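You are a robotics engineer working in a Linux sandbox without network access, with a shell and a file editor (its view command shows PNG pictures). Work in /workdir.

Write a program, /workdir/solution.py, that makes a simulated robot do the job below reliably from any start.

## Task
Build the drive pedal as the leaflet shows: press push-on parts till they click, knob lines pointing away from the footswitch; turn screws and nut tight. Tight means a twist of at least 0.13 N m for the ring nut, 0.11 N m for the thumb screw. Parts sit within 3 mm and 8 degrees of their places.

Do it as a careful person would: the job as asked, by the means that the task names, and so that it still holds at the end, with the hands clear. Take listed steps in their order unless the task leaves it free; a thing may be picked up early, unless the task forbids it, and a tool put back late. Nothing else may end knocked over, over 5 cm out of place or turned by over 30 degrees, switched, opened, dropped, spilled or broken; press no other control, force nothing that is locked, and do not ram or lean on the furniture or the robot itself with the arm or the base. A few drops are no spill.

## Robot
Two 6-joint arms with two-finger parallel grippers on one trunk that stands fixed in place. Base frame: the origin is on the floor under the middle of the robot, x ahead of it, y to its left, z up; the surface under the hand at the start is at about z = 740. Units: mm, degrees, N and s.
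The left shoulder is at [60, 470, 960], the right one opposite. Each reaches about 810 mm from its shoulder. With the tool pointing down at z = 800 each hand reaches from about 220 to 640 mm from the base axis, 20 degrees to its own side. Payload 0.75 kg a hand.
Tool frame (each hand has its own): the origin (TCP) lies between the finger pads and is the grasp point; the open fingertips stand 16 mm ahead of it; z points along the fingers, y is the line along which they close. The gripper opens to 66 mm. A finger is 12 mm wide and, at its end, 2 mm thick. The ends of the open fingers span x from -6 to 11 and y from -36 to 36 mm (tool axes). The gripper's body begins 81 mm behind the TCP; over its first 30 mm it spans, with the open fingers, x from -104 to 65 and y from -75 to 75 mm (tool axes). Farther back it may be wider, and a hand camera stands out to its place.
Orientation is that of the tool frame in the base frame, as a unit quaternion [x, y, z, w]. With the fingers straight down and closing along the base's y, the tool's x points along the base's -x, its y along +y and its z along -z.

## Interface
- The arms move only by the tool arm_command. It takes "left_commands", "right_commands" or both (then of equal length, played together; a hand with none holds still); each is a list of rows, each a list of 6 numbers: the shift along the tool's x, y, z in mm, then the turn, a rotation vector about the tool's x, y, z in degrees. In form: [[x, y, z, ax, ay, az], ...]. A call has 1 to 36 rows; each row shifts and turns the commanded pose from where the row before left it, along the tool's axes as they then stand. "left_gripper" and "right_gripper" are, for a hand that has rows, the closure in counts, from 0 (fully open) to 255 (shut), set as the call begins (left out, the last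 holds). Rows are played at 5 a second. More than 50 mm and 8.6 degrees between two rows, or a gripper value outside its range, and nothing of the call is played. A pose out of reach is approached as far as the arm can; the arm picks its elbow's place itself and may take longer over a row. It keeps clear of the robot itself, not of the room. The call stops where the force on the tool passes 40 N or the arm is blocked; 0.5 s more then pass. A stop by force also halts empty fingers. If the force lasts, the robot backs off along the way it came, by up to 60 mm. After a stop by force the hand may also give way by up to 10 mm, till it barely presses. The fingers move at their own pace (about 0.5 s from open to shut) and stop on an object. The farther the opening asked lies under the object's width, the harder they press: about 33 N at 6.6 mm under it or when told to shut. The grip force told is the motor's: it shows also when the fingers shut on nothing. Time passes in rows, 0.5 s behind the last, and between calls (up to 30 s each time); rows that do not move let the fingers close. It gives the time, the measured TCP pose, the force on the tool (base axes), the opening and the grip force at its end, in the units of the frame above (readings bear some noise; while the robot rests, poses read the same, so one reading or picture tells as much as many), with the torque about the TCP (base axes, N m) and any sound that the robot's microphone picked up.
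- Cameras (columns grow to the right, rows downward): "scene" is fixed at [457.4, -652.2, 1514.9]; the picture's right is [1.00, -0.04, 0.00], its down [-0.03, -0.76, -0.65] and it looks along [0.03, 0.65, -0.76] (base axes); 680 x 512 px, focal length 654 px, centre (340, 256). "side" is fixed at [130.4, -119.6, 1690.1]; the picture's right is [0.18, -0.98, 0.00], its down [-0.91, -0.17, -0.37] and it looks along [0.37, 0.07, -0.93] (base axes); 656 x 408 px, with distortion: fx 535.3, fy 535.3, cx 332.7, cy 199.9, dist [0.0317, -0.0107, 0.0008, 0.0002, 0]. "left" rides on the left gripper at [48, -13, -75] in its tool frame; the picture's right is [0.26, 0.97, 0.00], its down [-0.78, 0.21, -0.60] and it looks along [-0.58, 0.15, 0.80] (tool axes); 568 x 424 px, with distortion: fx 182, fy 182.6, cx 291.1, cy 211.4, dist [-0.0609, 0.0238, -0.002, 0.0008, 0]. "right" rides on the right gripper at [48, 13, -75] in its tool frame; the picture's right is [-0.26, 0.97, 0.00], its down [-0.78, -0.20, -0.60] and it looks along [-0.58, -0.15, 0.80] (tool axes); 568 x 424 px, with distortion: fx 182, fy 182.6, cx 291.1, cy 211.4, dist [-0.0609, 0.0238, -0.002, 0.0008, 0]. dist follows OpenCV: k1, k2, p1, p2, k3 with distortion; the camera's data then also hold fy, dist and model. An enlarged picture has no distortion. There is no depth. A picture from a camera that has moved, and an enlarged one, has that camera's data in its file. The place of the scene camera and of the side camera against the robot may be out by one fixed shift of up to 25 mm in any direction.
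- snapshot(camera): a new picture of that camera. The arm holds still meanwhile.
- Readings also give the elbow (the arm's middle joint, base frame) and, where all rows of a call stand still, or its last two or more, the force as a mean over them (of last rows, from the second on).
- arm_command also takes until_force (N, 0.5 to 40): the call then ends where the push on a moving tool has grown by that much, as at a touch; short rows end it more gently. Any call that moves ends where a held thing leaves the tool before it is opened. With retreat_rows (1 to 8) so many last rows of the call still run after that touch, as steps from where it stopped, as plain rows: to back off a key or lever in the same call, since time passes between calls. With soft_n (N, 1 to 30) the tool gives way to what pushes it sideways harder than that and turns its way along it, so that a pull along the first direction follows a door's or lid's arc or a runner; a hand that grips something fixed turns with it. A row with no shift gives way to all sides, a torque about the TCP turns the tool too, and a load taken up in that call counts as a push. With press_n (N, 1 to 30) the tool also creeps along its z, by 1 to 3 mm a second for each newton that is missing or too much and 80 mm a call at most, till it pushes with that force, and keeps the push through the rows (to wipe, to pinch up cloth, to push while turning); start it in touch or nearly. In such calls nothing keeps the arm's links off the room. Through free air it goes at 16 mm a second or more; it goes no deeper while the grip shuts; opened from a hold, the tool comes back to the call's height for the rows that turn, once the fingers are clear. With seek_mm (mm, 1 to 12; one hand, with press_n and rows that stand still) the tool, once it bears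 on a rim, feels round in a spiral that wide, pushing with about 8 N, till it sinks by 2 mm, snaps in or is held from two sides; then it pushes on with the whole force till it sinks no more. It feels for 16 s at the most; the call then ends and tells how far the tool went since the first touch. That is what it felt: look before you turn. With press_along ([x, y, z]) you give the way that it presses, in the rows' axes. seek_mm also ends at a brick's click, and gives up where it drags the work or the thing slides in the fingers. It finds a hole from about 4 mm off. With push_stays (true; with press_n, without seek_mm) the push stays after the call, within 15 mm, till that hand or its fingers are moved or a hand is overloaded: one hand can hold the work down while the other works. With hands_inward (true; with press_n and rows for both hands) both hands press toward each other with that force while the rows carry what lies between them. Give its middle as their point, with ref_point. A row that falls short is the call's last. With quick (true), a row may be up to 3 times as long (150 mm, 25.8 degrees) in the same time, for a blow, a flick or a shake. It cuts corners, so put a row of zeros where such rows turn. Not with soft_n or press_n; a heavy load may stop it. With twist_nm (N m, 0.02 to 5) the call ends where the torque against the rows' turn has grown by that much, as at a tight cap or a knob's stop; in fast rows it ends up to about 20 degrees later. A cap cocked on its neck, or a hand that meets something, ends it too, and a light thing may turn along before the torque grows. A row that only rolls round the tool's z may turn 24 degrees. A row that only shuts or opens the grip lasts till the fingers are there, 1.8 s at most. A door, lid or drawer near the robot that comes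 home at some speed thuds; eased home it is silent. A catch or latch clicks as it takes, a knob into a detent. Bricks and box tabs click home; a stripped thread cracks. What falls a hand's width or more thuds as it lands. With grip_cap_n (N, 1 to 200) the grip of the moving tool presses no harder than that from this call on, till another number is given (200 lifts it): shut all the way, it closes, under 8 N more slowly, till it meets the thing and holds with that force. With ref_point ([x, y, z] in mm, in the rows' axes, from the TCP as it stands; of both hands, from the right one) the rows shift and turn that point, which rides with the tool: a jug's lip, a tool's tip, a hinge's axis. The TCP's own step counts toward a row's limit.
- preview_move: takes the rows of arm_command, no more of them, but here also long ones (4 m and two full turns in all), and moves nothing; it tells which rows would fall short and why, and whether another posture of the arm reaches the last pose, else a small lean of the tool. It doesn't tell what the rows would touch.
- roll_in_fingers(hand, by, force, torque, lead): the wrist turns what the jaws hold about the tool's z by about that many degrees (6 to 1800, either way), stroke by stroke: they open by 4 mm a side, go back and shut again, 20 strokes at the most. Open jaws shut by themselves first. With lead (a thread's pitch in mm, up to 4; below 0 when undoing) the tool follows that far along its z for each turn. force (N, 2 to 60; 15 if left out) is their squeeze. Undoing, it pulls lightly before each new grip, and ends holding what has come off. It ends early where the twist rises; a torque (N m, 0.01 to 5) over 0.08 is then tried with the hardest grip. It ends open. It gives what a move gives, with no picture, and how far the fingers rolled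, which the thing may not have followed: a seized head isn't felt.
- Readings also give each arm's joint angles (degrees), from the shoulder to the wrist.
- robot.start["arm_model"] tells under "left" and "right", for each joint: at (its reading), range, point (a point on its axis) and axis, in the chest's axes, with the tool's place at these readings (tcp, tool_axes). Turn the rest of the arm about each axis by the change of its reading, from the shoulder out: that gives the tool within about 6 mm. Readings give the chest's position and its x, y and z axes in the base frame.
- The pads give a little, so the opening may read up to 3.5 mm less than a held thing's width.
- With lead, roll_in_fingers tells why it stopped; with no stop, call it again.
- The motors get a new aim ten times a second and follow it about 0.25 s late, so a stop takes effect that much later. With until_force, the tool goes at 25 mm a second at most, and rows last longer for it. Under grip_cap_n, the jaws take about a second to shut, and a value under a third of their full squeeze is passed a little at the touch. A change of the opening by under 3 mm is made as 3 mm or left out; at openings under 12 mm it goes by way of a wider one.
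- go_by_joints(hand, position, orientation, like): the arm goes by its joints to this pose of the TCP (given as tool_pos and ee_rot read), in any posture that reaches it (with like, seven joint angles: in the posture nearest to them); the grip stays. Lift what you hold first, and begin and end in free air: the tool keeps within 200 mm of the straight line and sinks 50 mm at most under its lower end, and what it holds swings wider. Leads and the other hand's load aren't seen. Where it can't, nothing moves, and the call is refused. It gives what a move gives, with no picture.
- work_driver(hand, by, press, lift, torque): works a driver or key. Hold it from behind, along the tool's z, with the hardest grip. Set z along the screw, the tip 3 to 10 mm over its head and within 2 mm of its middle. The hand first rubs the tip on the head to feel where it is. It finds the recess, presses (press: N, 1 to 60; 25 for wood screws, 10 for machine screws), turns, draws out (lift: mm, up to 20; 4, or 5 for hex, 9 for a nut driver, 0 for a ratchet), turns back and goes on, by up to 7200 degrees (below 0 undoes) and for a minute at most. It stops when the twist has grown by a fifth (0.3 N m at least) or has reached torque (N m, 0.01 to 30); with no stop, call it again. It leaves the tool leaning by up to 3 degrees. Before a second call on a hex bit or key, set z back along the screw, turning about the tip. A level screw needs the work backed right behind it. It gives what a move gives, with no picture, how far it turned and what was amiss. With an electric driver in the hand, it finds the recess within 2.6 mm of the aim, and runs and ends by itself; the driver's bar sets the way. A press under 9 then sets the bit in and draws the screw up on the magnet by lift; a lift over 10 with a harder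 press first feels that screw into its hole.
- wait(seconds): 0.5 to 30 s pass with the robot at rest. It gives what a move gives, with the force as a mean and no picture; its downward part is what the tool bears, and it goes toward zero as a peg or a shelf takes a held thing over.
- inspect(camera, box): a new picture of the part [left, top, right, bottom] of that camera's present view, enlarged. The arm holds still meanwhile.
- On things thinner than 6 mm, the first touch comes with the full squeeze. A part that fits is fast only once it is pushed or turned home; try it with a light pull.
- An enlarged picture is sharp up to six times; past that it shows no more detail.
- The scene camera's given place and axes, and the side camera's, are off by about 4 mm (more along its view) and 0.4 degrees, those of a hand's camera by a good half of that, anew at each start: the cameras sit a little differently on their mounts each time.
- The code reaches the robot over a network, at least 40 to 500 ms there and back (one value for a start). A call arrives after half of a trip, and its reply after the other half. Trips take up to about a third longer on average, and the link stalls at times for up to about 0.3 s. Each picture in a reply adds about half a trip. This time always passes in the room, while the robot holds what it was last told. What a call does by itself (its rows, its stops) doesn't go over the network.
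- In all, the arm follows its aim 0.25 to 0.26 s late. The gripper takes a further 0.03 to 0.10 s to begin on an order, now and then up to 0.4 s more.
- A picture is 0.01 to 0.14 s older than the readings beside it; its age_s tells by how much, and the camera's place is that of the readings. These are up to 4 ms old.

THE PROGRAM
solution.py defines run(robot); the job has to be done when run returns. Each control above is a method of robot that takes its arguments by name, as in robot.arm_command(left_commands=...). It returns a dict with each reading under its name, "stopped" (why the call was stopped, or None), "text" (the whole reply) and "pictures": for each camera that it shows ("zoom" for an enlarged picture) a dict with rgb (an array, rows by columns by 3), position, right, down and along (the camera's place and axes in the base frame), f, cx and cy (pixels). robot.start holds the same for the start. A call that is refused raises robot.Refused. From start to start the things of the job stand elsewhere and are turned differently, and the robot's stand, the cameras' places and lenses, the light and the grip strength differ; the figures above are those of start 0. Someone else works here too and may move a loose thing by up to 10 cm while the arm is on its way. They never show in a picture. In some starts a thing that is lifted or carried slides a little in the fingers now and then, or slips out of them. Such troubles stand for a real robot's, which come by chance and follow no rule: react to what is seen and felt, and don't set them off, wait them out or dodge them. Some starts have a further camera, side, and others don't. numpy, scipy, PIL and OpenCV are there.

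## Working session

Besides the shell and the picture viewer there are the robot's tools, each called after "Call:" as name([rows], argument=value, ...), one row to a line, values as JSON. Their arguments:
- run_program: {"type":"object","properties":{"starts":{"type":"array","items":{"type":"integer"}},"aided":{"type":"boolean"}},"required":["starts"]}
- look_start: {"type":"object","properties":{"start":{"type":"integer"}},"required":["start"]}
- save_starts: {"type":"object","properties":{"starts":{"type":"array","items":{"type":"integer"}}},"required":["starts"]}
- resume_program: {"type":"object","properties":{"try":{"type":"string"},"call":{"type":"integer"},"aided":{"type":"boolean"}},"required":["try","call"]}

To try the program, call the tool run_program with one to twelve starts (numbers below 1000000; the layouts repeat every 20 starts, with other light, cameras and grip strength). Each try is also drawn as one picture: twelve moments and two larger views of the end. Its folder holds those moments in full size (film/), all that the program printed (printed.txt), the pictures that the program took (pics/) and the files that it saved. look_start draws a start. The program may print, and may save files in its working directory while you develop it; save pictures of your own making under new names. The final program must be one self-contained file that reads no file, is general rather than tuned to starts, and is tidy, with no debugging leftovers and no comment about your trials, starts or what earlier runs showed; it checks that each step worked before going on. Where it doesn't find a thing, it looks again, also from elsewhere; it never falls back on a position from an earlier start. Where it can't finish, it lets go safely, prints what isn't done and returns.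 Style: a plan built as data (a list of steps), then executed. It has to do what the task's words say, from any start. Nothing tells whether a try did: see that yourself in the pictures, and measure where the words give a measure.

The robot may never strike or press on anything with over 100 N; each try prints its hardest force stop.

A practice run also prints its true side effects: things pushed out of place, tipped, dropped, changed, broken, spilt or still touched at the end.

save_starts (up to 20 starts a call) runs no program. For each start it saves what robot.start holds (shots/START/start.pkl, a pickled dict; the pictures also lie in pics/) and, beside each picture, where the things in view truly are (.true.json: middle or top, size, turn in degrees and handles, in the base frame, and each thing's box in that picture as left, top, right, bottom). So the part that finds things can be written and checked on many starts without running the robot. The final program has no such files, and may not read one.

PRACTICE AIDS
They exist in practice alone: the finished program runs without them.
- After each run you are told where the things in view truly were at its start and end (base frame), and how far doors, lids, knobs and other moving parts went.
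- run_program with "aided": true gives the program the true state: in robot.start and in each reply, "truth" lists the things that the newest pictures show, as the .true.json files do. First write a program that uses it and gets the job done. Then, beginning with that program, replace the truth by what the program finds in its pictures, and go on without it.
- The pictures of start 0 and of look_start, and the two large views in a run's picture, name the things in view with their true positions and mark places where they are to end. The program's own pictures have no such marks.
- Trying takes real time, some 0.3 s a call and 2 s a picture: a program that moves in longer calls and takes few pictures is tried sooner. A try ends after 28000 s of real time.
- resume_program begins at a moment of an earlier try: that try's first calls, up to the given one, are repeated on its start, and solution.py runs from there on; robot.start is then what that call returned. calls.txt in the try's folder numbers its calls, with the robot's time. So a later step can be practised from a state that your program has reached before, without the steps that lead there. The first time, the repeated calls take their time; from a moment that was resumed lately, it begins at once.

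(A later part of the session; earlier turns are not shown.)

```bash
cd /workdir; cat dev/grasp.py
```

```text
from search import *  # DEV
import devlog  # DEV


# ---------------------------------------------------------------- choosing grips

HOVER = 22.0
PROBES = [np.zeros(3)] * 2 + [0.6 * along(angle) for angle in (0, 120, 240)] + [1.1 * along(angle) for angle in (60, 180, 300)]
Grip = collections.namedtuple('Grip', 'pose width cost')
Move = collections.namedtuple('Move', 'cost arm grip start end first_play last_play')
NO_MOVE = Move(np.inf, *[None] * 6)


def grips(centre, closing, width, pitches, depths, asides=(0,), cost=0.0):
    """Grips that close along an axis of the part, as the hand's pose in the part's frame."""
    base = {'x': rz(90), 'y': np.eye(3), 'z': rx(90)}[closing]
    return [Grip(frame(centre + (base @ ry(180 - pitch)) @ (aside, 0, depth), base @ ry(180 - pitch) @ rz(flip)), width,
                 cost + 0.25 * (max(depths) - depth) + 0.15 * abs(aside))
            for pitch in pitches for flip in (0, 180) for depth in depths for aside in asides]


def round_grips(height, width, low, high, depths=(0, 1, 2, 3.3)):
    """Grips across a round part, and along it, which serve to move it out of a tight place."""
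    return (grips(height * EZ, 'y', width, range(0, 181, 10), depths, (0, -2, 2))
            + grips((low + high) / 2 * EZ, 'z', high - low, (0,), (1.5, 3), (0, -2.5, 2.5, -4.5, 4.5), 1.5))


def all_round(options, step, centre=(0, 0, 0)):
    """These grips from all sides of an upright axis."""
    return [grip._replace(pose=frame(centre, rz(way)) @ grip.pose) for way in range(0, 360, step) for grip in options]


AROUND = range(-180, 180, 10)
GRIPS = {
    'battery': (grips((0, 1, 11), 'x', 26, range(-60, 61, 10), (1, 2.5, 4))
                + grips((0, 0, 8.5), 'y', 48, AROUND, (0, 3), cost=2) + grips((0, 0, 8.5), 'x', 26, AROUND, (0,), cost=2)),
    'board': (grips((-8, 0, 1), 'y', 50, range(-50, 51, 10), (2, 4), (0, -12, 12))
              + all_round(grips(16 * EZ, 'y', 18, range(0, 51, 10), (5,), cost=2), 30, (-49, 0, 0))),
    'shell': grips((0, 0, 22), 'y', 58, range(-50, 51, 10), (6, 10)),
    'transistor': round_grips(6, 9, -4.6, 11.9),
    'lamp': round_grips(8, 8, -4.6, 23),
    'yellow capacitor': round_grips(7, 10, -4.6, 15),
    'blue capacitor': round_grips(7, 10, -4.6, 15),
    'screw': round_grips(7, 16, -8, 12),
    'washer': grips(1.5 * EZ, 'y', 22, range(0, 51, 10), (0.5, 1.5, 2.5)),
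    'nut': round_grips(4.5, 19, 0, 8),
    'cap': round_grips(5, 22, 0, 11),
    'knob': round_grips(10, 18, 0, 17, (0, 2, 4, 6))}
TURNING_GRIPS = {'screw': grips(9.5 * EZ, 'y', 16, (10, 15, 20, 25, 30), (1.5,), (3,)),
                 'nut': grips(4.5 * EZ, 'y', 19, (0, 10), (1.5,))}
KEYED_GRIPS = {'knob': all_round(grips(10 * EZ, 'y', 18, (0, 10, 20), (0, 3)), 15)}


def twins(kind, pose):
    """The poses that are the same as this one for a round part; the first has its y level."""
    if not kind.round:
        return pose[None]
    level = heading(pose[2, :2]) if abs(pose[2, 2]) < 0.98 else 0
    return np.array([pose @ frame(rotation=rz(level + spin)) for spin in range(0, 360, 15)])


def strain(arm, hands):
    """How awkward these hand poses are for the arm; infinite if they, or the hover over them, are out of reach."""
    q, over = arm.postures(hands), arm.postures(hands + np.outer(np.r_[HOVER * EZ, 0], (0, 0, 0, 1)))
    lean, margin = np.arccos(-hands[..., 2, 2].clip(-1, 1)) / DEG, np.minimum(leeway(q), leeway(over) + 2)
    cost = (lean / 35) ** 2 + 8 * hands[..., 2, 1] ** 2 + np.maximum(14 - margin, 0) / 5 + np.maximum(55 - q[..., 2], 0) / 12
    return np.where((margin > 1) & (lean < 63) & (np.abs(q - over).max(-1) < 25), cost, np.inf)


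def tightness(arm, part, pose, grip):
    """The cost of the lack of room for the fingers and of a free view, and the play to leave the fingers on each side."""
    def room(play, rise):
        return hand_clearance(arm, shifted(pose @ grip.pose, rise * EZ), min(grip.width + 2 * play, FULL_OPENING), [part], False, 2.0)

    closed = room(0, 0)
    for play in (3.5, 2.5, 1.7) if closed > 0.3 else ():
        least = min(closed, *[room(play, rise) for rise in (0, 4, 10, 20)])
        if least > min(closed - 0.01, 1.0) or play < 2 and least > -0.2:
            hidden = hidden_share(arm, shifted(pose @ grip.pose, 4 * EZ), apply(pose, grip.pose[:3, 3]) + 6 * EZ, 5, [part])
            return 1.5 * max(1.2 - least, 0) + 0.5 * (3.5 - play) + 3 * hidden, play
    return np.inf, 0


class Station:
    """What it costs an arm to have each grip on a part at one of some poses. The fingers' room is checked as needed."""

    def __init__(self, arm, part, poses, extras=0.0, options=None):
        self.arm, self.part, self.choices = arm, part, {}
        self.options = options or GRIPS[part.name]
        self.poses = np.vstack([[pose] if options else twins(part.kind, pose) for pose in poses])
        hands = self.poses[None] @ np.array([grip.pose for grip in self.options])[:, None]
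        widths = np.array([grip.width for grip in self.options])[:, None]
        tips = hands[..., 2, 3] - 5 * np.abs(hands[..., 2, 0]) - (widths / 2 + 1.3) * np.abs(hands[..., 2, 1])
        floors = np.where(self.poses[:, 2, 3] + (self.poses[:, 2, :3] @ skin_of(part.shape, 6).T).min(1) > MAT_TOP - 2, MAT_TOP, TABLE)
        usable = (hands[..., 2, 2] < -0.45) & (np.abs(hands[..., 2, 1]) < 0.6) & (tips > floors - 0.3)
        self.costs = np.full(usable.shape, np.inf)
        self.costs[usable] = strain(arm, hands[usable])
        self.costs += np.repeat(np.broadcast_to(extras, len(poses)), len(self.poses) // len(poses))
        self.hoped, self.sure = self.costs.min(1), np.full(len(self.options), np.inf)

    def check(self, g):
        """Counts in the room for the cheapest use of this grip that has not been checked yet."""
        k = self.costs[g].argmin()
        extra, play = tightness(self.arm, self.part, self.poses[k], self.options[g])
        if self.costs[g, k] + extra < self.sure[g]:
            self.sure[g], self.choices[g] = self.costs[g, k] + extra, (self.poses[k], play)
        self.costs[g, k] = np.inf
        self.hoped[g] = min(self.costs[g].min(), self.sure[g])


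def plan_move(start, end, limit=np.inf):
    """About the cheapest grip with which the part can be taken at one station and left at the other."""
    own = np.array([grip.cost for grip in start.options])
    for count in range(9000):
        hoped, sure = own + start.hoped + end.hoped, own + start.sure + end.sure
        g = hoped.argmin()
        if not hoped[g] < min(limit, sure.min() - 0.05 - count / 400):
            break
        (start if start.sure[g] - start.hoped[g] > end.sure[g] - end.hoped[g] else end).check(g)
    g = sure.argmin()
    if not sure[g] < limit:
        return NO_MOVE
    (first, first_play), (last, last_play) = start.choices[g], end.choices[g]
    return Move(sure[g], start.arm, start.options[g], first, last, first_play, last_play)


def cheapest(moves):
    return min([NO_MOVE, *moves], key=lambda move: move.cost)


def resting_at(kind, point):
    """The poses in which a part may be left lying at that place."""
    lying = resting((90,), 30) if kind.round and kind.name != 'washer' else []
    standing = [] if kind.wires else [np.eye(3)] if kind.round else headings(30)
    return [frame(point - (rest[2] @ kind.skin.T).min() * EZ - rest @ kind.shape.middle, rest) for rest in standing + lying]


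def rests_freely(part, pose):
    """Whether the part would touch nothing there, and be borne by the table or by the mat alone."""
    world, skin = part.world, apply(pose, skin_of(part.shape, 3))
    beyond = np.abs(apply(inverse(world.mat.pose), skin)[:, :2]) - world.mat.shape.high[:2]
    borne = skin[:, 2].min() < MAT_TOP - 2 or beyond.max() < 0
    return borne and clearance(world, skin + 3.5 * EZ, [part], 3) > 2.8


def free_rests(part, points, count):
    """Poses for a part to be left in, with their costs, at the roomiest of the points, which have costs of their own."""
    world, rests, chosen = part.world, [], []
    others = [body for body in (world.mat, world.plate, *world.parts) if body.known and body is not part]
    skin = np.vstack([apply(body.pose, skin_of(body.shape, 6)) for body in others])
    costs = []
    for point, cost in points:
        gaps = np.linalg.norm((skin - point)[:, :2], axis=1) - 0.3 * (skin[:, 2] - point[2] - 12).clip(0)
        room = gaps[skin[:, 2] > point[2] + 2].min() - part.shape.reach
        costs.append(cost + max(30 - room, 0) / 6 if room > 3 - 0.7 * part.shape.reach else np.inf)
    for k in np.argsort(costs)[:min(np.isfinite(costs).sum(), 60)]:
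        if len(chosen) < count and all(norm(points[k][0] - other) > 45 for other in chosen):
            free = [(pose, costs[k]) for pose in resting_at(part.kind, points[k][0]) if rests_freely(part, pose)]
            rests, chosen = rests + free, chosen + [points[k][0]] * bool(free)
    return rests


def mat_points(world, reach):
    """Places on the mat for a part of that size, in the mat's frame."""
    edge = world.mat.shape.high[:2] - max(0.5 * reach, 15)
    return grid(np.linspace(-edge[0], edge[0], 17), np.linspace(-edge[1], edge[1], 41), [0])


def stopovers(part):
    """Poses in which a part can be left and taken anew: behind the mat, on it, and in front of it between the arms."""
    world = part.world
    behind = [(point, norm(point - (560, -280, TABLE)) / 150) for point in grid(range(540, 630, 20), range(-410, 160, 20), [TABLE])]
    on = [(point, abs(point[1]) / 100 + max(point[0] - 330, 0) / 100) for point in apply(world.mat.pose, mat_points(world, part.shape.reach))]
    ahead = [(point, abs(point[1]) / 100 + 1) for point in grid(range(230, 300, 10), range(-120, 121, 20), [TABLE])]
    return [rest for points in (behind, on, ahead) for rest in free_rests(part, points, 1)]


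def free_holes(part):
    """Poses in which a lying part with a shank or with legs can be stood in its rack."""
    poses = [part.world.mat.pose @ frame(hole) for hole in part.kind.seats if part.kind.wires and part.pose[2, 2] < 0.9]
    others = [other for other in part.world.parts if other.known and other is not part]
    return [pose for pose in poses if all(norm(other.middle - pose[:3, 3]) > 20 for other in others)][:2]


def route(part, seat, content):
    """The next move that takes a part towards its seat, and whether it gets there."""
    arms, options, holes = part.world.arms, KEYED_GRIPS.get(part.name), free_holes(part)

    def onward(pose, ends, limit=np.inf):
        return cheapest(plan_move(Station(end.arm, part, [pose], 0, options), end, limit) for end in ends)

    direct = onward(part.pose, [Station(arm, part, [seat], 0, options) for arm in arms])
    say('direct', part.name, direct.cost)  # DEV
    if direct.cost < content:
        return direct, True
    poses, extras = [], []
    goals = [Station(arm, part, [seat, *holes], [0] + [5] * len(holes), options) for arm in arms]
    for pose, cost in stopovers(part) + [(hole, 1) for hole in holes]:
        hopeless = 20 + angle_between(pose[:3, 2], EZ) / 20 + norm(pose[:3, 3] - seat[:3, 3]) / 100
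        poses.append(pose), extras.append(cost + min(onward(pose, goals, min([*extras, 12]) + 3 - cost).cost, hopeless))
    first = cheapest(plan_move(Station(arm, part, [part.pose]), Station(arm, part, poses, extras)) for arm in arms if poses)
    say('by stopover', first.cost)  # DEV
    if not np.isfinite(min(direct.cost, first.cost)):
        raise Trouble(f'the {part.name} cannot be gripped where it lies')
    return (direct, True) if direct.cost < first.cost + 1 else (first, False)


# ---------------------------------------------------------------- taking and leaving

def look_at(arm, part):
    return arm.look(part.middle, part.shape.reach + 12)


def carried(part, before):
    """The motion that has taken the part from that pose to its present one, without a round part's spin."""
    if not part.kind.round:
        return part.pose @ inverse(before)
    turning = aligning(before[:3, 2], part.pose[:3, 2])
    return frame(part.middle - turning @ apply(before, part.shape.middle), turning)


def reach_for(arm, goal, opening, part):
    """Lowers the open hand to a grip on a part; where things stand close, it passes them a little to one side."""
    def room(shift):
        return min(hand_clearance(arm, shifted(goal, shift + rise * EZ), opening, [part], False, 3.0) for rise in (2, 6, 10, 15))

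    side = unit(np.cross(goal[:3, 1], EZ))
    shift = max((0 * side, 2.5 * side, -2.5 * side), key=lambda shift: room(shift) - 0.3 * norm(shift))
    arm.go(shifted(goal, shift + min(arm.pose[2, 3] - goal[2, 3], HOVER) * EZ), 7, within=1.3)
    if shift.any():
        arm.go(shifted(goal, shift + EZ), 5)
    arm.go(goal, 5, within=0.9)
    say('at grip', difference(arm.pose, goal), shift)  # DEV
    if norm(arm.pose[:3, 3] - goal[:3, 3]) > 3:
        let_go(arm, opening)
        raise Trouble('the fingers met something')


def take(part, move):
    """Picks a part up, and sees how it sits in the fingers."""
    arm, grip, before = move.arm, move.grip, part.pose
    opening = grip.width + 2 * move.first_play
    say('take', part.name, arm.side, 'cost', move.cost, 'z', grip.pose[:3, 2], (move.start @ grip.pose)[:3, 2], grip.pose[:3, 3], part.middle)  # DEV
    make_room(arm)
    travel(arm, shifted(move.start @ grip.pose, HOVER * EZ), opening)
    part.loosen([0.3, 0.6])
    if observe(arm.world, look_at(arm, part), part) is False or angle_between(before[:3, 2], part.pose[:3, 2]) > 15:
        raise Trouble(f'the {part.name} is not where it was')
    start = carried(part, before) @ move.start
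    reach_for(arm, start @ grip.pose, opening, part)
    local = inverse(arm.pose) @ start
    gap = arm.grip(0)
    say('gap', gap, grip.width)  # DEV
    if not grip.width - 4 < gap < grip.width + 2:
        let_go(arm, opening)
        raise Trouble(f'the fingers did not get the {part.name}')
    square = aligning(local[:3, :3] @ grip.pose[:3, 1], EY)
    inner = apply(local, grip.pose[:3, 3])
    part.attach(arm.hand, frame(inner * (1, 0, 1), square) @ shifted(local, -inner), [0.7, 0.15, 0.5, 0.7, 3, 0.7])
    arm.held, arm.move, part.seat = part, move._replace(start=start), None
    arm.go(shifted(arm.pose, HOVER * EZ), 7)
    check_hold(arm)


def check_hold(arm):
    """Measures the held part again, unless something hides it."""
    part, world = arm.held, arm.world
    view, before = look_at(arm, part), part.local
    for doubt in ([0.2, 0.05, 0.2, 0.2, 0.7, 0.2], [2.5, 0.5, 2, 2, 12, 2]):
        part.loosen(doubt)
        if register(world, view, part).get(part, 1) >= MATCH and arm.gap > arm.move.grip.width - 4:
            read_line(view, part)
            say('in hand', difference(part.local, before))  # DEV
            return
    raise Trouble(f'the {part.name} has slipped')


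def holding_at(arm, pose, rise=0.0):
    """The hand's pose that has the held part so far over that pose."""
    return shifted(pose, rise * EZ) @ inverse(arm.held.local)


def let_go(arm, opening):
    """Opens the fingers and lifts the hand."""
    part, arm.held = arm.held, None
    if part:
        part.lay(part.pose, (1.5, 4))
    arm.grip(opening)
    arm.go(shifted(arm.pose, HOVER * EZ), 6)


def plumb(arm, goal):
    """The hand's pose straight under it, at the height of the goal."""
    return shifted(arm.pose, (goal - arm.pose)[2, 3] * EZ)


def line_up(arm, base, place, rise):
    """Brings the held part to rest so far over its place on the base, as seen from close by."""
    foot = apply(arm.held.local, (0, 0, min(arm.held.shape.low[2], 0)))
    for within in (0.45, 0.55, 0.7):
        arm.go(holding_at(arm, base.pose @ place, rise), 5, within=within, pivot=foot)
        check_hold(arm)
        say('lined up', difference(arm.held.pose, shifted(base.pose @ place, rise * EZ)))  # DEV
        if norm((apply(arm.pose, foot) - apply(holding_at(arm, base.pose @ place, rise), foot)) * (1, 1, 0.4)) < within + 0.1:
            return


def shaken(arm):
    """Allows for what a push may have shifted."""
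    arm.hand.loosen([0.3, 0.08])
    arm.world.mat.loosen([0.8, 0.8, 0, 0, 0, 0.2])
    arm.world.plate.loosen([0.4, 0.4, 0, 0, 0, 0.2])


def enter(arm, base, place, entry):
    """Gets the held part past a rim at that height over its place, feeling around for the way in if it lands on the rim."""
    stray = np.zeros(3)
    for probe in PROBES:
        line_up(arm, base, shifted(place, probe), entry + 1.5)
        goal = plumb(arm, holding_at(arm, base.pose @ place))
        for force, step in ((0, 3), (2, 1.5)):
            height = arm.press(shifted(goal, -stray), force, step)
            say('enter', entry, height, difference(arm.pose, goal), devlog.force(arm))  # DEV
        if height < entry - 1.3 or arm.world.clicked:
            return
        stray = np.clip(stray + 0.6 * (arm.pose - goal)[:3, 3] * (1, 1, 0), -2, 2)
        arm.relax()
        arm.go(shifted(arm.pose, 2 * EZ), 3)
        shaken(arm)
    raise Trouble(f'the {arm.held.name} does not go in')


def sink(arm, goal, force=3):
    """Lowers the hand till it is at the goal or gets no further; gives the height that is left."""
    height = arm.pose[2, 3] - goal[2, 3]
    while True:
        last, height = height, arm.press(goal, force, 4)
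        say('sink', force, height, difference(arm.pose, goal), devlog.force(arm))  # DEV
        if height < 0.5 or last - height < 1:
            return height


def set_down(move):
    """Leaves the held part at the end of its move: on a flat place, or standing in a hole of its rack."""
    arm, part, mat = move.arm, move.arm.held, move.arm.world.mat
    place = inverse(mat.pose) @ move.end
    travel(arm, holding_at(arm, move.end, HOVER))
    check_hold(arm)
    if part.kind.wires and place[2, 2] > 0.9:
        place[:3, 3] = min(part.kind.seats, key=lambda hole: norm(hole - place[:3, 3]))
        enter(arm, mat, place, -part.shape.low[2])
        sink(arm, plumb(arm, holding_at(arm, mat.pose @ place)))
        arm.relax()
    else:
        arm.go(holding_at(arm, move.end, -0.3), 6)
    say('set down', difference(arm.held.pose, move.end))  # DEV
    let_go(arm, move.grip.width + 2 * move.last_play)


def pin_down(part):
    """Makes sure of where a loose part is, and searches for it if it has gone; gives the part."""
    world = part.world
    for _ in range(3):
        if part.known and locate(world, part):
            return part
        search(world, part.kind)
        part = parts_of(world, part.name)[-1]
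    raise Trouble(f'the {part.name} cannot be made out')


def fetch(part, seat):
    """Takes a part in a grip that suits its seat, setting it down on the way if that needs another grip."""
    for content in (7, 7, 10, 14, 30):
        part = pin_down(part)
        move, final = route(part, seat, content)
        take(part, move)
        if final:
            return part, move
        set_down(move)
    raise Trouble(f'the {part.name} cannot be turned the right way')
```

```bash
cd /workdir; cat dev/arm.py dev/motion.py
```

```text
from world import *  # DEV
import devlog  # DEV


# ---------------------------------------------------------------- the arms

SHOULDERS = {'left': np.array([60.0, 470, 960]), 'right': np.array([60.0, -470, 960])}
UPPER_ARM, FOREARM, WRIST_TO_TOOL = np.array([59.55, 0, 300]), 300.0, 199.7
TIP = frame((3.4, 0, 15))
LOWEST, HIGHEST = np.array([-165, -95, 24, -165, 16, -166.0]), np.array([165, 66, 165, 165, 120, 166.0])
SAG = np.array([0, 0.0029, 0.0015, 0.0027, 0.0027, 0])
STICKING = np.array([0.12, 0.45, 0.28, 0.08, 0.08, 0.08])
STIFFNESS = np.array([43, 265, 227, 78, 37, 10.4]) * 1000 * DEG
PACE = np.array([1.6, 1.6, 1.4, 0.9, 1, 0.7])
SLACK = np.array([0.2, 0.05])
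FULL_OPENING = 66.0


class Trouble(Exception):
    """A step did not go as it should."""


def chain(shoulder, q):
    """A point and the axis of each joint, and the pose of the fingertips."""
    upper = rz(q[0]) @ ry(q[1])
    fore = upper @ ry(q[2] - 90)
    twisted = fore @ rx(q[3])
    tool = twisted @ ry(q[4]) @ rx(q[5]) @ ry(90)
    elbow = shoulder + upper @ UPPER_ARM
    wrist = elbow + FOREARM * fore[:, 0]
    points = np.array([shoulder, shoulder, elbow, wrist, wrist, wrist])
    axes = np.array([EZ, upper[:, 1], upper[:, 1], fore[:, 0], twisted[:, 1], tool[:, 2]])
    return points, axes, frame(wrist + WRIST_TO_TOOL * tool[:, 2], tool) @ TIP


def jacobian(points, axes, pivot):
    return np.vstack([np.cross(axes, pivot - points).T * DEG, axes.T])


def postures(shoulder, poses):
    """The joint angles for fingertip poses; not a number where they are too far."""
    tools = np.asarray(poses) @ inverse(TIP)
    wrist = tools[..., :3, 3] - WRIST_TO_TOOL * tools[..., :3, 2] - shoulder
    waist, out, up = np.arctan2(wrist[..., 1], wrist[..., 0]), np.hypot(wrist[..., 0], wrist[..., 1]), wrist[..., 2]
    span, upper, crook = np.hypot(out, up), norm(UPPER_ARM), math.atan2(UPPER_ARM[0], UPPER_ARM[2])
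    with np.errstate(invalid='ignore'):
        lift = np.arctan2(out, up) - np.arccos((upper ** 2 + span ** 2 - FOREARM ** 2) / (2 * upper * span)) - crook
        elbow = np.pi - np.arccos((upper ** 2 + FOREARM ** 2 - span ** 2) / (2 * upper * FOREARM)) + crook
    pitch = lift + elbow - np.pi / 2
    ahead = np.stack([np.cos(waist) * np.cos(pitch), np.sin(waist) * np.cos(pitch), -np.sin(pitch)], -1)
    aside = np.stack([-np.sin(waist), np.cos(waist), 0 * waist], -1)
    w = np.stack([ahead, aside, np.cross(ahead, aside)], -2) @ tools[..., :3, :3] @ ry(-90)
    return np.stack([waist, lift, elbow, np.arctan2(w[..., 1, 0], -w[..., 2, 0]), np.arccos(w[..., 0, 0].clip(-1, 1)),
                     np.arctan2(w[..., 0, 1], w[..., 0, 2])], -1) / DEG


def leeway(q):
    """How many degrees these postures keep from the nearest limit."""
    return np.nan_to_num(np.minimum(q - LOWEST, HIGHEST - q).min(-1), nan=-90)


def between(start, end, share):
    return nudged(start, difference(end, start) * share)


def eased(length, stride):
    """The shares of a way for rows that start and end gently."""
    count = int(math.ceil(1.4 * length / stride + 0.01))
    even = np.arange(1, count + 1) / count
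    return even - 0.7 * np.sin(2 * np.pi * even) / (2 * np.pi)


class Joints(Body):
    """The fingertips' pose by the motors' readings; its six numbers are the joints' zero errors."""

    def __init__(self, world, side):
        super().__init__(world, side + ' arm', None, np.eye(4), [1.5])
        self.shoulder, self.reading, self.zero = SHOULDERS[side], np.zeros(6), np.zeros(6)

    def slopes(self, pivot):
        slopes = np.zeros((6, len(self.world.cover)))
        slopes[:, self.index] = jacobian(self.points, self.axes, pivot)
        return slopes

    def correct(self, step):
        self.zero = self.zero + step
        self.points, self.axes, self.local = chain(self.shoulder, self.reading + self.zero)


class Arm:
    """One arm with its gripper and camera. Its joints are soft and stick, so it steers them by their readings."""

    def __init__(self, robot, world, side):
        self.robot, self.world, self.side, self.shoulder = robot, world, side, SHOULDERS[side]
        self.signs = np.array([1, 1, 1, 1, 1, 1] if side == 'right' else [-1, 1, 1, -1, 1, -1])
        self.joints = Joints(world, side)
        self.hand = Body(world, side + ' hand', self.joints, np.eye(4), SLACK, palm_shape())
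        self.fingers = [Body(world, side + ' finger', self.hand, np.eye(4), [0], finger_shape(k)) for k in (-1, 1)]
        self.gap, self.aim, self.trim, self.held = -1.0, None, np.zeros((3, 6)), None
        self.astray, self.pressing, self.move, self.played = True, False, None, 0.0
        self.read(robot.start)
        self.lens = robot.start['pictures'][side]
        self.camera = Body(world, side + ' camera', self.hand, inverse(self.hand.pose) @ camera_pose(self.lens), [2.5, 0.25])

    @property
    def q(self):
        return self.joints.reading

    @property
    def pose(self):
        return self.hand.pose

    def read(self, reply):
        """Takes the joint angles from a reply, sharpened by the tool's pose in it."""
        q = np.delete(reply[self.side + '_joint angles'], 2) * self.signs
        told = frame(reply[self.side + '_tool_pos'], Rotation.from_quat(reply[self.side + '_ee_rot']).as_matrix()) @ TIP
        points, axes, pose = chain(self.shoulder, q)
        slopes = jacobian(points, axes, pose[:3, 3])
        q = q + np.linalg.solve(slopes.T @ slopes + 2.5 * np.eye(6), slopes.T @ difference(told, pose))
        self.world.fade(self.hand, math.exp(-norm(q - self.q) / 40), SLACK)
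        self.joints.reading, self.force = q, norm(reply[self.side + '_wrist_force'])
        self.twist = np.dot(reply[self.side + '_moment'], pose[:3, 2])
        self.joints.correct(np.zeros(6))
        if abs(reply[self.side + '_finger_gap'] - self.gap) > 0.25:
            self.gap = reply[self.side + '_finger_gap']
            for finger, k in zip(self.fingers, (-1, 1)):
                finger.attach(self.hand, frame((0, k * self.gap / 2, 0)), [0.03, 0.15, 0.03, 0.05, 0.05, 0.05])

    def postures(self, poses):
        """The readings at which the fingertips truly have these poses."""
        return postures(self.shoulder, np.asarray(poses) @ inverse(self.hand.local)) - self.joints.zero

    def pose_at(self, q):
        return chain(self.shoulder, q + self.joints.zero)[2] @ self.hand.local

    def aim_for(self, q, ways=np.zeros(6, int), force=np.zeros(3)):
        """The aim that brings the joints to q from these sides, against their weight, friction and a force."""
        points, axes, pose = chain(self.shoulder, q)
        weight = np.cross(points[5] + 95 * axes[5] - points, -EZ)
        load = (axes * np.cross(pose[:3, 3] - points, force)).sum(1) / STIFFNESS - SAG * (axes * weight).sum(1)
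        friction = STICKING + [0, 0.55 * abs(load[1]), 0, 0, 0, 0]
        return q + load + friction * ways + self.trim[ways, np.arange(6)]

    def aims_along(self, path, force=np.zeros(3)):
        """The aims that lead through the postures and then leave the joints free of strain."""
        steps = np.diff([self.q, *path], axis=0)
        ways = np.where(np.abs(steps) > 0.002, np.sign(steps), 0).astype(int)
        aims = [self.aim_for(q, way, force) for q, way in zip([self.q, *path], [ways[0], *ways])]
        return aims + [aims[-1]] * 2, ways[-1]

    def rows(self, aims):
        """The rows of arm_command that lead through the aims."""
        rows, last = [], chain(self.shoulder, self.aim)[2] @ inverse(TIP)
        for aim in aims:
            start, end = last, chain(self.shoulder, aim)[2] @ inverse(TIP)
            step = difference(end, start)
            count = int(max(norm(step[:3]) / 49, norm(step[3:]) / 8.4)) + 1
            self.played += norm(step[:3]) + 2 * norm(step[3:])
            for k in range(1, count + 1):
                pose = between(start, end, k / count)
                row, last = inverse(last) @ pose, pose
                rows.append([float(value) for value in (*row[:3, 3], *turn_vector(row[:3, :3]))])
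        self.aim, self.pressing = aims[-1], False
        return rows

    def play(self, aims, opening=None, **options):
        play({self: aims}, {self: opening}, **options)

    def anchor(self, q):
        """Goes by the joints to a posture, after which the aim is known again."""
        aim = self.aim_for(q)
        tool = chain(self.shoulder, aim)[2] @ inverse(TIP)
        self.world.hear(self.robot.go_by_joints(
            hand=self.side, position=tool[:3, 3].tolist(), orientation=Rotation.from_matrix(tool[:3, :3]).as_quat().tolist(),
            like=np.insert(aim * self.signs, 2, 0).tolist()))
        self.aim, self.astray, self.played = aim, False, 0.0

    def refresh(self, limit=330.0):
        """Rows add up small errors in the aim; after so many mm of them, sets it anew."""
        if self.played > limit:
            with contextlib.suppress(self.robot.Refused):
                self.anchor(self.q)

    def regain(self):
        """After a stop, lifts the hand clear and makes its aim known again."""
        self.play(self.aims_along(self.straight(shifted(self.pose, 35 * EZ), 8))[0])
        self.anchor(self.q)

    def follow(self, path, opening=None, learn=True):
        aims, ways = self.aims_along(path)
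        self.play([self.aim_for(self.q)] * (opening is not None) + aims + [self.aim_for(path[-1])], opening)
        if np.abs(path[-1] - self.q).max() > 4:
            self.astray = True
            say('lag', path[-1], self.q, path[0], len(path))  # DEV
            raise Trouble('the arm did not get to its place')
        if learn:
            miss = np.clip(path[-1] - self.q, -0.4, 0.4) * np.abs(ways)
            self.trim[ways, np.arange(6)] = np.clip(self.trim[ways, np.arange(6)] + 0.3 * miss, -0.45, 0.45)
            self.trim[0] = (self.trim[1] + self.trim[-1]) / 2

    def straight(self, goal, stride=15.0, start=None):
        """The postures along the straight way of the fingertips."""
        start = self.pose if start is None else start
        step = difference(goal, start)
        path = self.postures([between(start, goal, share) for share in eased(max(norm(step[:3]), 3 * norm(step[3:])), stride)])
        if not leeway(path).min() > -6:
            raise Trouble('the way is out of reach')
        return list(path)

    def settle(self, goal, within=0.3, pivot=None, tries=4):
        """Corrects with as few joints as will do, till the pivot (or the fingertips) is within so many mm."""
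        trim = self.trim.copy()
        self.refresh()
        for _ in range(tries):
            error = difference(goal, self.pose)
            point = self.pose[:3, 3] if pivot is None else apply(self.pose, pivot)
            error[:3] += np.cross(error[3:] * DEG, point - self.pose[:3, 3])
            scale = np.array([1, 1, 0.6, 0.25, 0.25, 0.25])
            print('   settle', error.round(2)) if self.world.verbose > 1 else None  # DEV
            if norm(error * scale) < within:
                return True
            slopes = jacobian(self.joints.points, self.joints.axes, point) * scale[:, None]
            best = (np.inf, None)
            for used in itertools.product((0, 1), repeat=6):
                part = slopes * used
                step = np.linalg.solve(part.T @ part + 1e-3 * np.eye(6), part.T @ (error * scale))
                cost = norm(error * scale - part @ step) ** 2 + np.dot(used, [0.06, 0.1, 0.06, 0.01, 0.01, 0.005])
                best = min(best, (cost, tuple(step)))
            self.follow([self.q + best[1]])
        self.trim = (self.trim + trim) / 2
        return False

    def go(self, goal, stride=15.0, within=None, opening=None, pivot=None):
        if within:
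            self.refresh()
        self.follow(self.straight(goal, stride), opening)
        if within:
            self.settle(goal, within, pivot)

    def press(self, goal, force, step):
        """Sinks by a step towards the goal and leans on what is in the way; gives the height that is left."""
        target = shifted(goal, max(self.pose[2, 3] - goal[2, 3] - step, 0) * EZ)
        before, end = self.postures([shifted(target, EZ), target])
        ways = np.where(np.abs(end - before) > 0.01, np.sign(end - before), 0).astype(int)
        first, last = self.aim if self.pressing else self.aim_for(self.q, ways), self.aim_for(end, ways, -force * EZ)
        self.play(list(np.linspace(first, last, int(np.abs((last - first) * PACE).max() / 0.5) + 3)) + [last] * 2)
        self.pressing = True
        return self.pose[2, 3] - goal[2, 3]

    def relax(self):
        """Takes the strain off the joints where they are."""
        end = self.aim_for(self.q)
        self.play(list(np.linspace(self.aim, end, int(np.abs((end - self.aim) * PACE).max() / 2) + 3)[1:]))

    def grip(self, opening, **options):
        """Sets the fingers and gives the gap that they come to."""
        self.play([self.aim] * 3, opening, **options)
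        return self.gap

    def look(self, point, radius):
        """An enlarged picture of the surroundings of a point."""
        lens, local = self.lens, apply(inverse(self.camera.pose), point)
        matrix = np.array([[lens['f'], 0, lens['cx']], [0, lens.get('fy', lens['f']), lens['cy']], [0, 0, 1]])
        middle = cv2.projectPoints(local[None], np.zeros(3), np.zeros(3), matrix, np.array(lens.get('dist', np.zeros(5))))[0]
        size = np.array(lens['rgb'].shape[1::-1])
        half = size / 2 * np.clip(2 * radius * lens['f'] / max(local[2], 20) / size[1], 1 / 6, 0.9)
        middle = np.clip(middle.ravel(), half + 1, size - half - 1)
        reply = self.robot.inspect(camera=self.side, box=np.r_[middle - half, middle + half].tolist())
        view = View(reply['pictures']['zoom'], self.camera)
        return view


def play(aims, openings={}, **options):
    """Plays aims on one arm or both together."""
    rows = {arm: arm.rows(aims[arm]) for arm in aims}
    count, any_arm = max(map(len, rows.values())), next(iter(aims))
    for first in range(0, count, 36):
        orders = dict(options)
        for arm in rows:
            orders[arm.side + '_commands'] = (rows[arm] + [[0.0] * 6] * (count - len(rows[arm])))[first:first + 36]
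            if openings.get(arm) is not None:
                orders[arm.side + '_gripper'] = int(np.clip(round(255 * (1 - openings[arm] / FULL_OPENING)), 0, 255))
        reply = any_arm.world.hear(any_arm.robot.arm_command(**orders))
        [devlog.trace(arm) for arm in rows]  # DEV
        if reply['stopped'] or 'out of reach' in reply['text']:
            for arm in rows:
                arm.aim, arm.astray = arm.aim_for(arm.q), True
            raise Trouble(f"the arm was stopped ({reply['stopped'] or 'out of reach'})")
from arm import *  # DEV


# ---------------------------------------------------------------- moving among the things

CRUISE = 840.0
SIGHT = unit((-0.17, 0, 1))
STANCES = np.array([rz(way) @ ry(180 - lean) @ rz(roll + way) for lean in (0, 15, 30, 45, 60)
                    for way in range(0, 360, 30 if lean else 360) for roll in range(0, 360, 30)])


@functools.cache
def finger_skin():
    points = []
    for depth in np.r_[np.arange(0, 24, 1.5), np.arange(24, 97, 4)]:
        corners = finger_corners(min(depth, 68), 1) + 0.02 * depth * np.array([(-1, 0, 0), (1, 0, 0), (1, 1, 0), (-1, 1, 0)])
        corners[:, 2] = -depth
        for a, b in zip(corners, np.roll(corners, 1, 0)):
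            points += list(np.linspace(a, b, int(norm(b - a) / (1.5 + depth / 15)) + 1, endpoint=False))
    return np.array(points)


@functools.cache
def skin_of(shape, spacing, grow=0.0):
    return shape.skin(spacing, grow)


def hand_skin(arm, gap, loaded=True):
    """Points on the fingers, the palm and what the hand holds, in the hand's frame."""
    finger = finger_skin() + EY * gap / 2
    points = [finger, finger * (1, -1, 1), skin_of(arm.hand.shape, 11, 4)]
    if loaded and arm.held:
        points.append(apply(arm.held.local, skin_of(arm.held.shape, 3)))
    return np.vstack(points)


def clearance(world, points, but=(), limit=8.0):
    """How far these points keep from all that is known to stand about."""
    low, high = points.min(0), points.max(0)
    bodies = world.standing(*but)
    middles = np.array([body.middle for body in bodies])
    for body, gap in zip(bodies, np.linalg.norm(np.maximum(np.maximum(low - middles, middles - high), 0), axis=1)):
        if gap < body.shape.reach + limit and limit > -1:
            limit = body.shape.clearance(apply(inverse(body.pose), points), limit)
    return limit


def hidden_share(arm, hand, point, size, but):
    """How much of the surroundings of a point the things hide from the camera of a hand at this pose."""
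    marks = point + size * np.array([(0, 0, 0), (1, 0, 0), (-1, 0, 0), (0, 1, 0), (0, -1, 0)])
    eye, hidden = apply(hand, arm.camera.local[:3, 3]), np.zeros(len(marks), bool)
    for body in arm.world.standing(arm.world.room, *but):
        if norm(body.middle - point) < body.shape.reach + norm(eye - point):
            back = inverse(body.pose)
            hidden |= body.shape.hides(apply(back, marks), apply(back, eye))
    return hidden.mean()


def hand_clearance(arm, pose, gap, but=(), loaded=True, limit=8.0):
    return clearance(arm.world, apply(pose, hand_skin(arm, gap, loaded)), but, limit)


def sweep(start, end):
    return [start + (end - start) * share for share in eased(np.abs((end - start) * PACE).max(), 8.0)]


def hoisted(arm, q, skin, inward=0.0):
    """The posture with the hand raised as far as it must be to pass over the things."""
    pose = arm.pose_at(q)
    lack = max(CRUISE - apply(pose, skin)[:, 2].min(), 0)
    for back in np.arange(inward, inward + 60, 3) if lack or inward else ():
        raised = arm.postures(shifted(pose, lack * EZ + back * unit((arm.shoulder - pose[:3, 3]) * (1, 1, 0))))
        if raised[2] > LOWEST[2] - 6:
            return np.clip(q + wrap(raised - q), LOWEST - 4, HIGHEST + 4)
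    return q


def ways_to(arm, goal, gap):
    """Ways to the goal as three legs of postures: direct, then over the things, then also nearer to the shoulder."""
    end, skin = arm.postures(goal), hand_skin(arm, gap)
    yield [], sweep(arm.q, end), []
    for inward in (0, 50, 110):
        with contextlib.suppress(Trouble):
            up, over = hoisted(arm, arm.q, skin), hoisted(arm, end, skin)
            stops = [up, hoisted(arm, up, skin, inward), hoisted(arm, over, skin, inward), over]
            across = [hoisted(arm, q, skin) for a, b in zip(stops, stops[1:]) for q in sweep(a, b)]
            yield arm.straight(arm.pose_at(up), 25), across, arm.straight(goal, 18, arm.pose_at(over))


def travel(arm, goal, opening=None):
    """Takes the hand to the goal by the first way that is free."""
    if not leeway(arm.postures(goal)) > -4:
        raise Trouble('a place is out of reach')
    if arm.astray:
        arm.regain()
    arm.refresh(2500)
    gap, best = max(arm.gap, opening or 0), (-np.inf, None)
    for up, across, down in ways_to(arm, goal, gap):
        stops = np.array([*([arm.q] + up)[-1:], *across])
        probes = np.vstack([stops[-1], *np.linspace(stops[:-1], stops[1:], 3, endpoint=False)])
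        room = min(hand_clearance(arm, arm.pose_at(q), gap, limit=12) for q in probes)
        if room > best[0] + 1:
            best = room, up + across + down
        if room >= 11:
            break
    if best[0] < 1:
        raise Trouble('there is no free way')
    arm.follow(best[1] or [arm.q], opening)


def rest_pose(arm):
    return frame(arm.shoulder * (1, 0.93, 0) + (270, 0, 900), ry(180))


def retire(arm):
    if norm(arm.pose[:3, 3] - rest_pose(arm)[:3, 3]) > 25:
        travel(arm, rest_pose(arm))


def effort(arm, q):
    """How unwelcome postures are: far from the present one, near a limit or near full stretch."""
    return (np.abs((q - arm.q) * PACE).max(-1) / 100 + np.maximum(10 - leeway(q), 0) / 5
            + np.maximum(45 - q[..., 2], 0) / 15)


def viewpoint(arm, point, distance, way=-EZ, unlike=(), but=(), size=6.0):
    """A hand pose whose camera sees the point freely, about along the given way and not along the unlike ones."""
    rays, choices = STANCES @ SIGHT, []
    for stretch in (1, 1.25, 1.6):
        poses = np.tile(np.eye(4), (len(STANCES), 1, 1))
        poses[:, :3, :3] = STANCES
        poses[:, :3, 3] = point - stretch * distance * rays - STANCES @ arm.camera.local[:3, 3]
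        q = arm.postures(poses)
        cost = effort(arm, q) + np.arccos((rays @ unit(way)).clip(-1, 1)) / DEG / 15 + 5 * (stretch - 1)
        for other in unlike:
            cost += np.maximum(35 - np.arccos((rays @ unit(other)).clip(-1, 1)) / DEG, 0) / 4
        choices += [(cost[k], poses[k]) for k in np.flatnonzero((leeway(q) > 2) & (poses[:, 2, 3] > MAT_TOP + 38))]
    best = (np.inf, None)
    for cost, pose in sorted(choices, key=lambda choice: choice[0])[:150]:
        if cost < best[0] and hand_clearance(arm, pose, arm.gap, limit=17) >= 16:
            best = min(best, (cost + 6 * hidden_share(arm, pose, point, size, but), pose), key=lambda choice: choice[0])
    return best


def behold(arms, point, distance, radius, **wishes):
    """Brings the handiest camera to the point and takes a picture."""
    choices = [(*viewpoint(arm, point, distance, **wishes), arm) for arm in arms]
    _, pose, arm = min(choices, key=lambda choice: choice[0] + (norm(choice[2].pose[:3, 3] - rest_pose(choice[2])[:3, 3]) < 25))
    if pose is None:
        raise Trouble('a place cannot be looked at')
    make_room(arm)
    travel(arm, pose)
    return arm.look(point, radius)


def make_room(arm):
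    for other in arm.world.arms:
        if other is not arm:
            retire(other)
```

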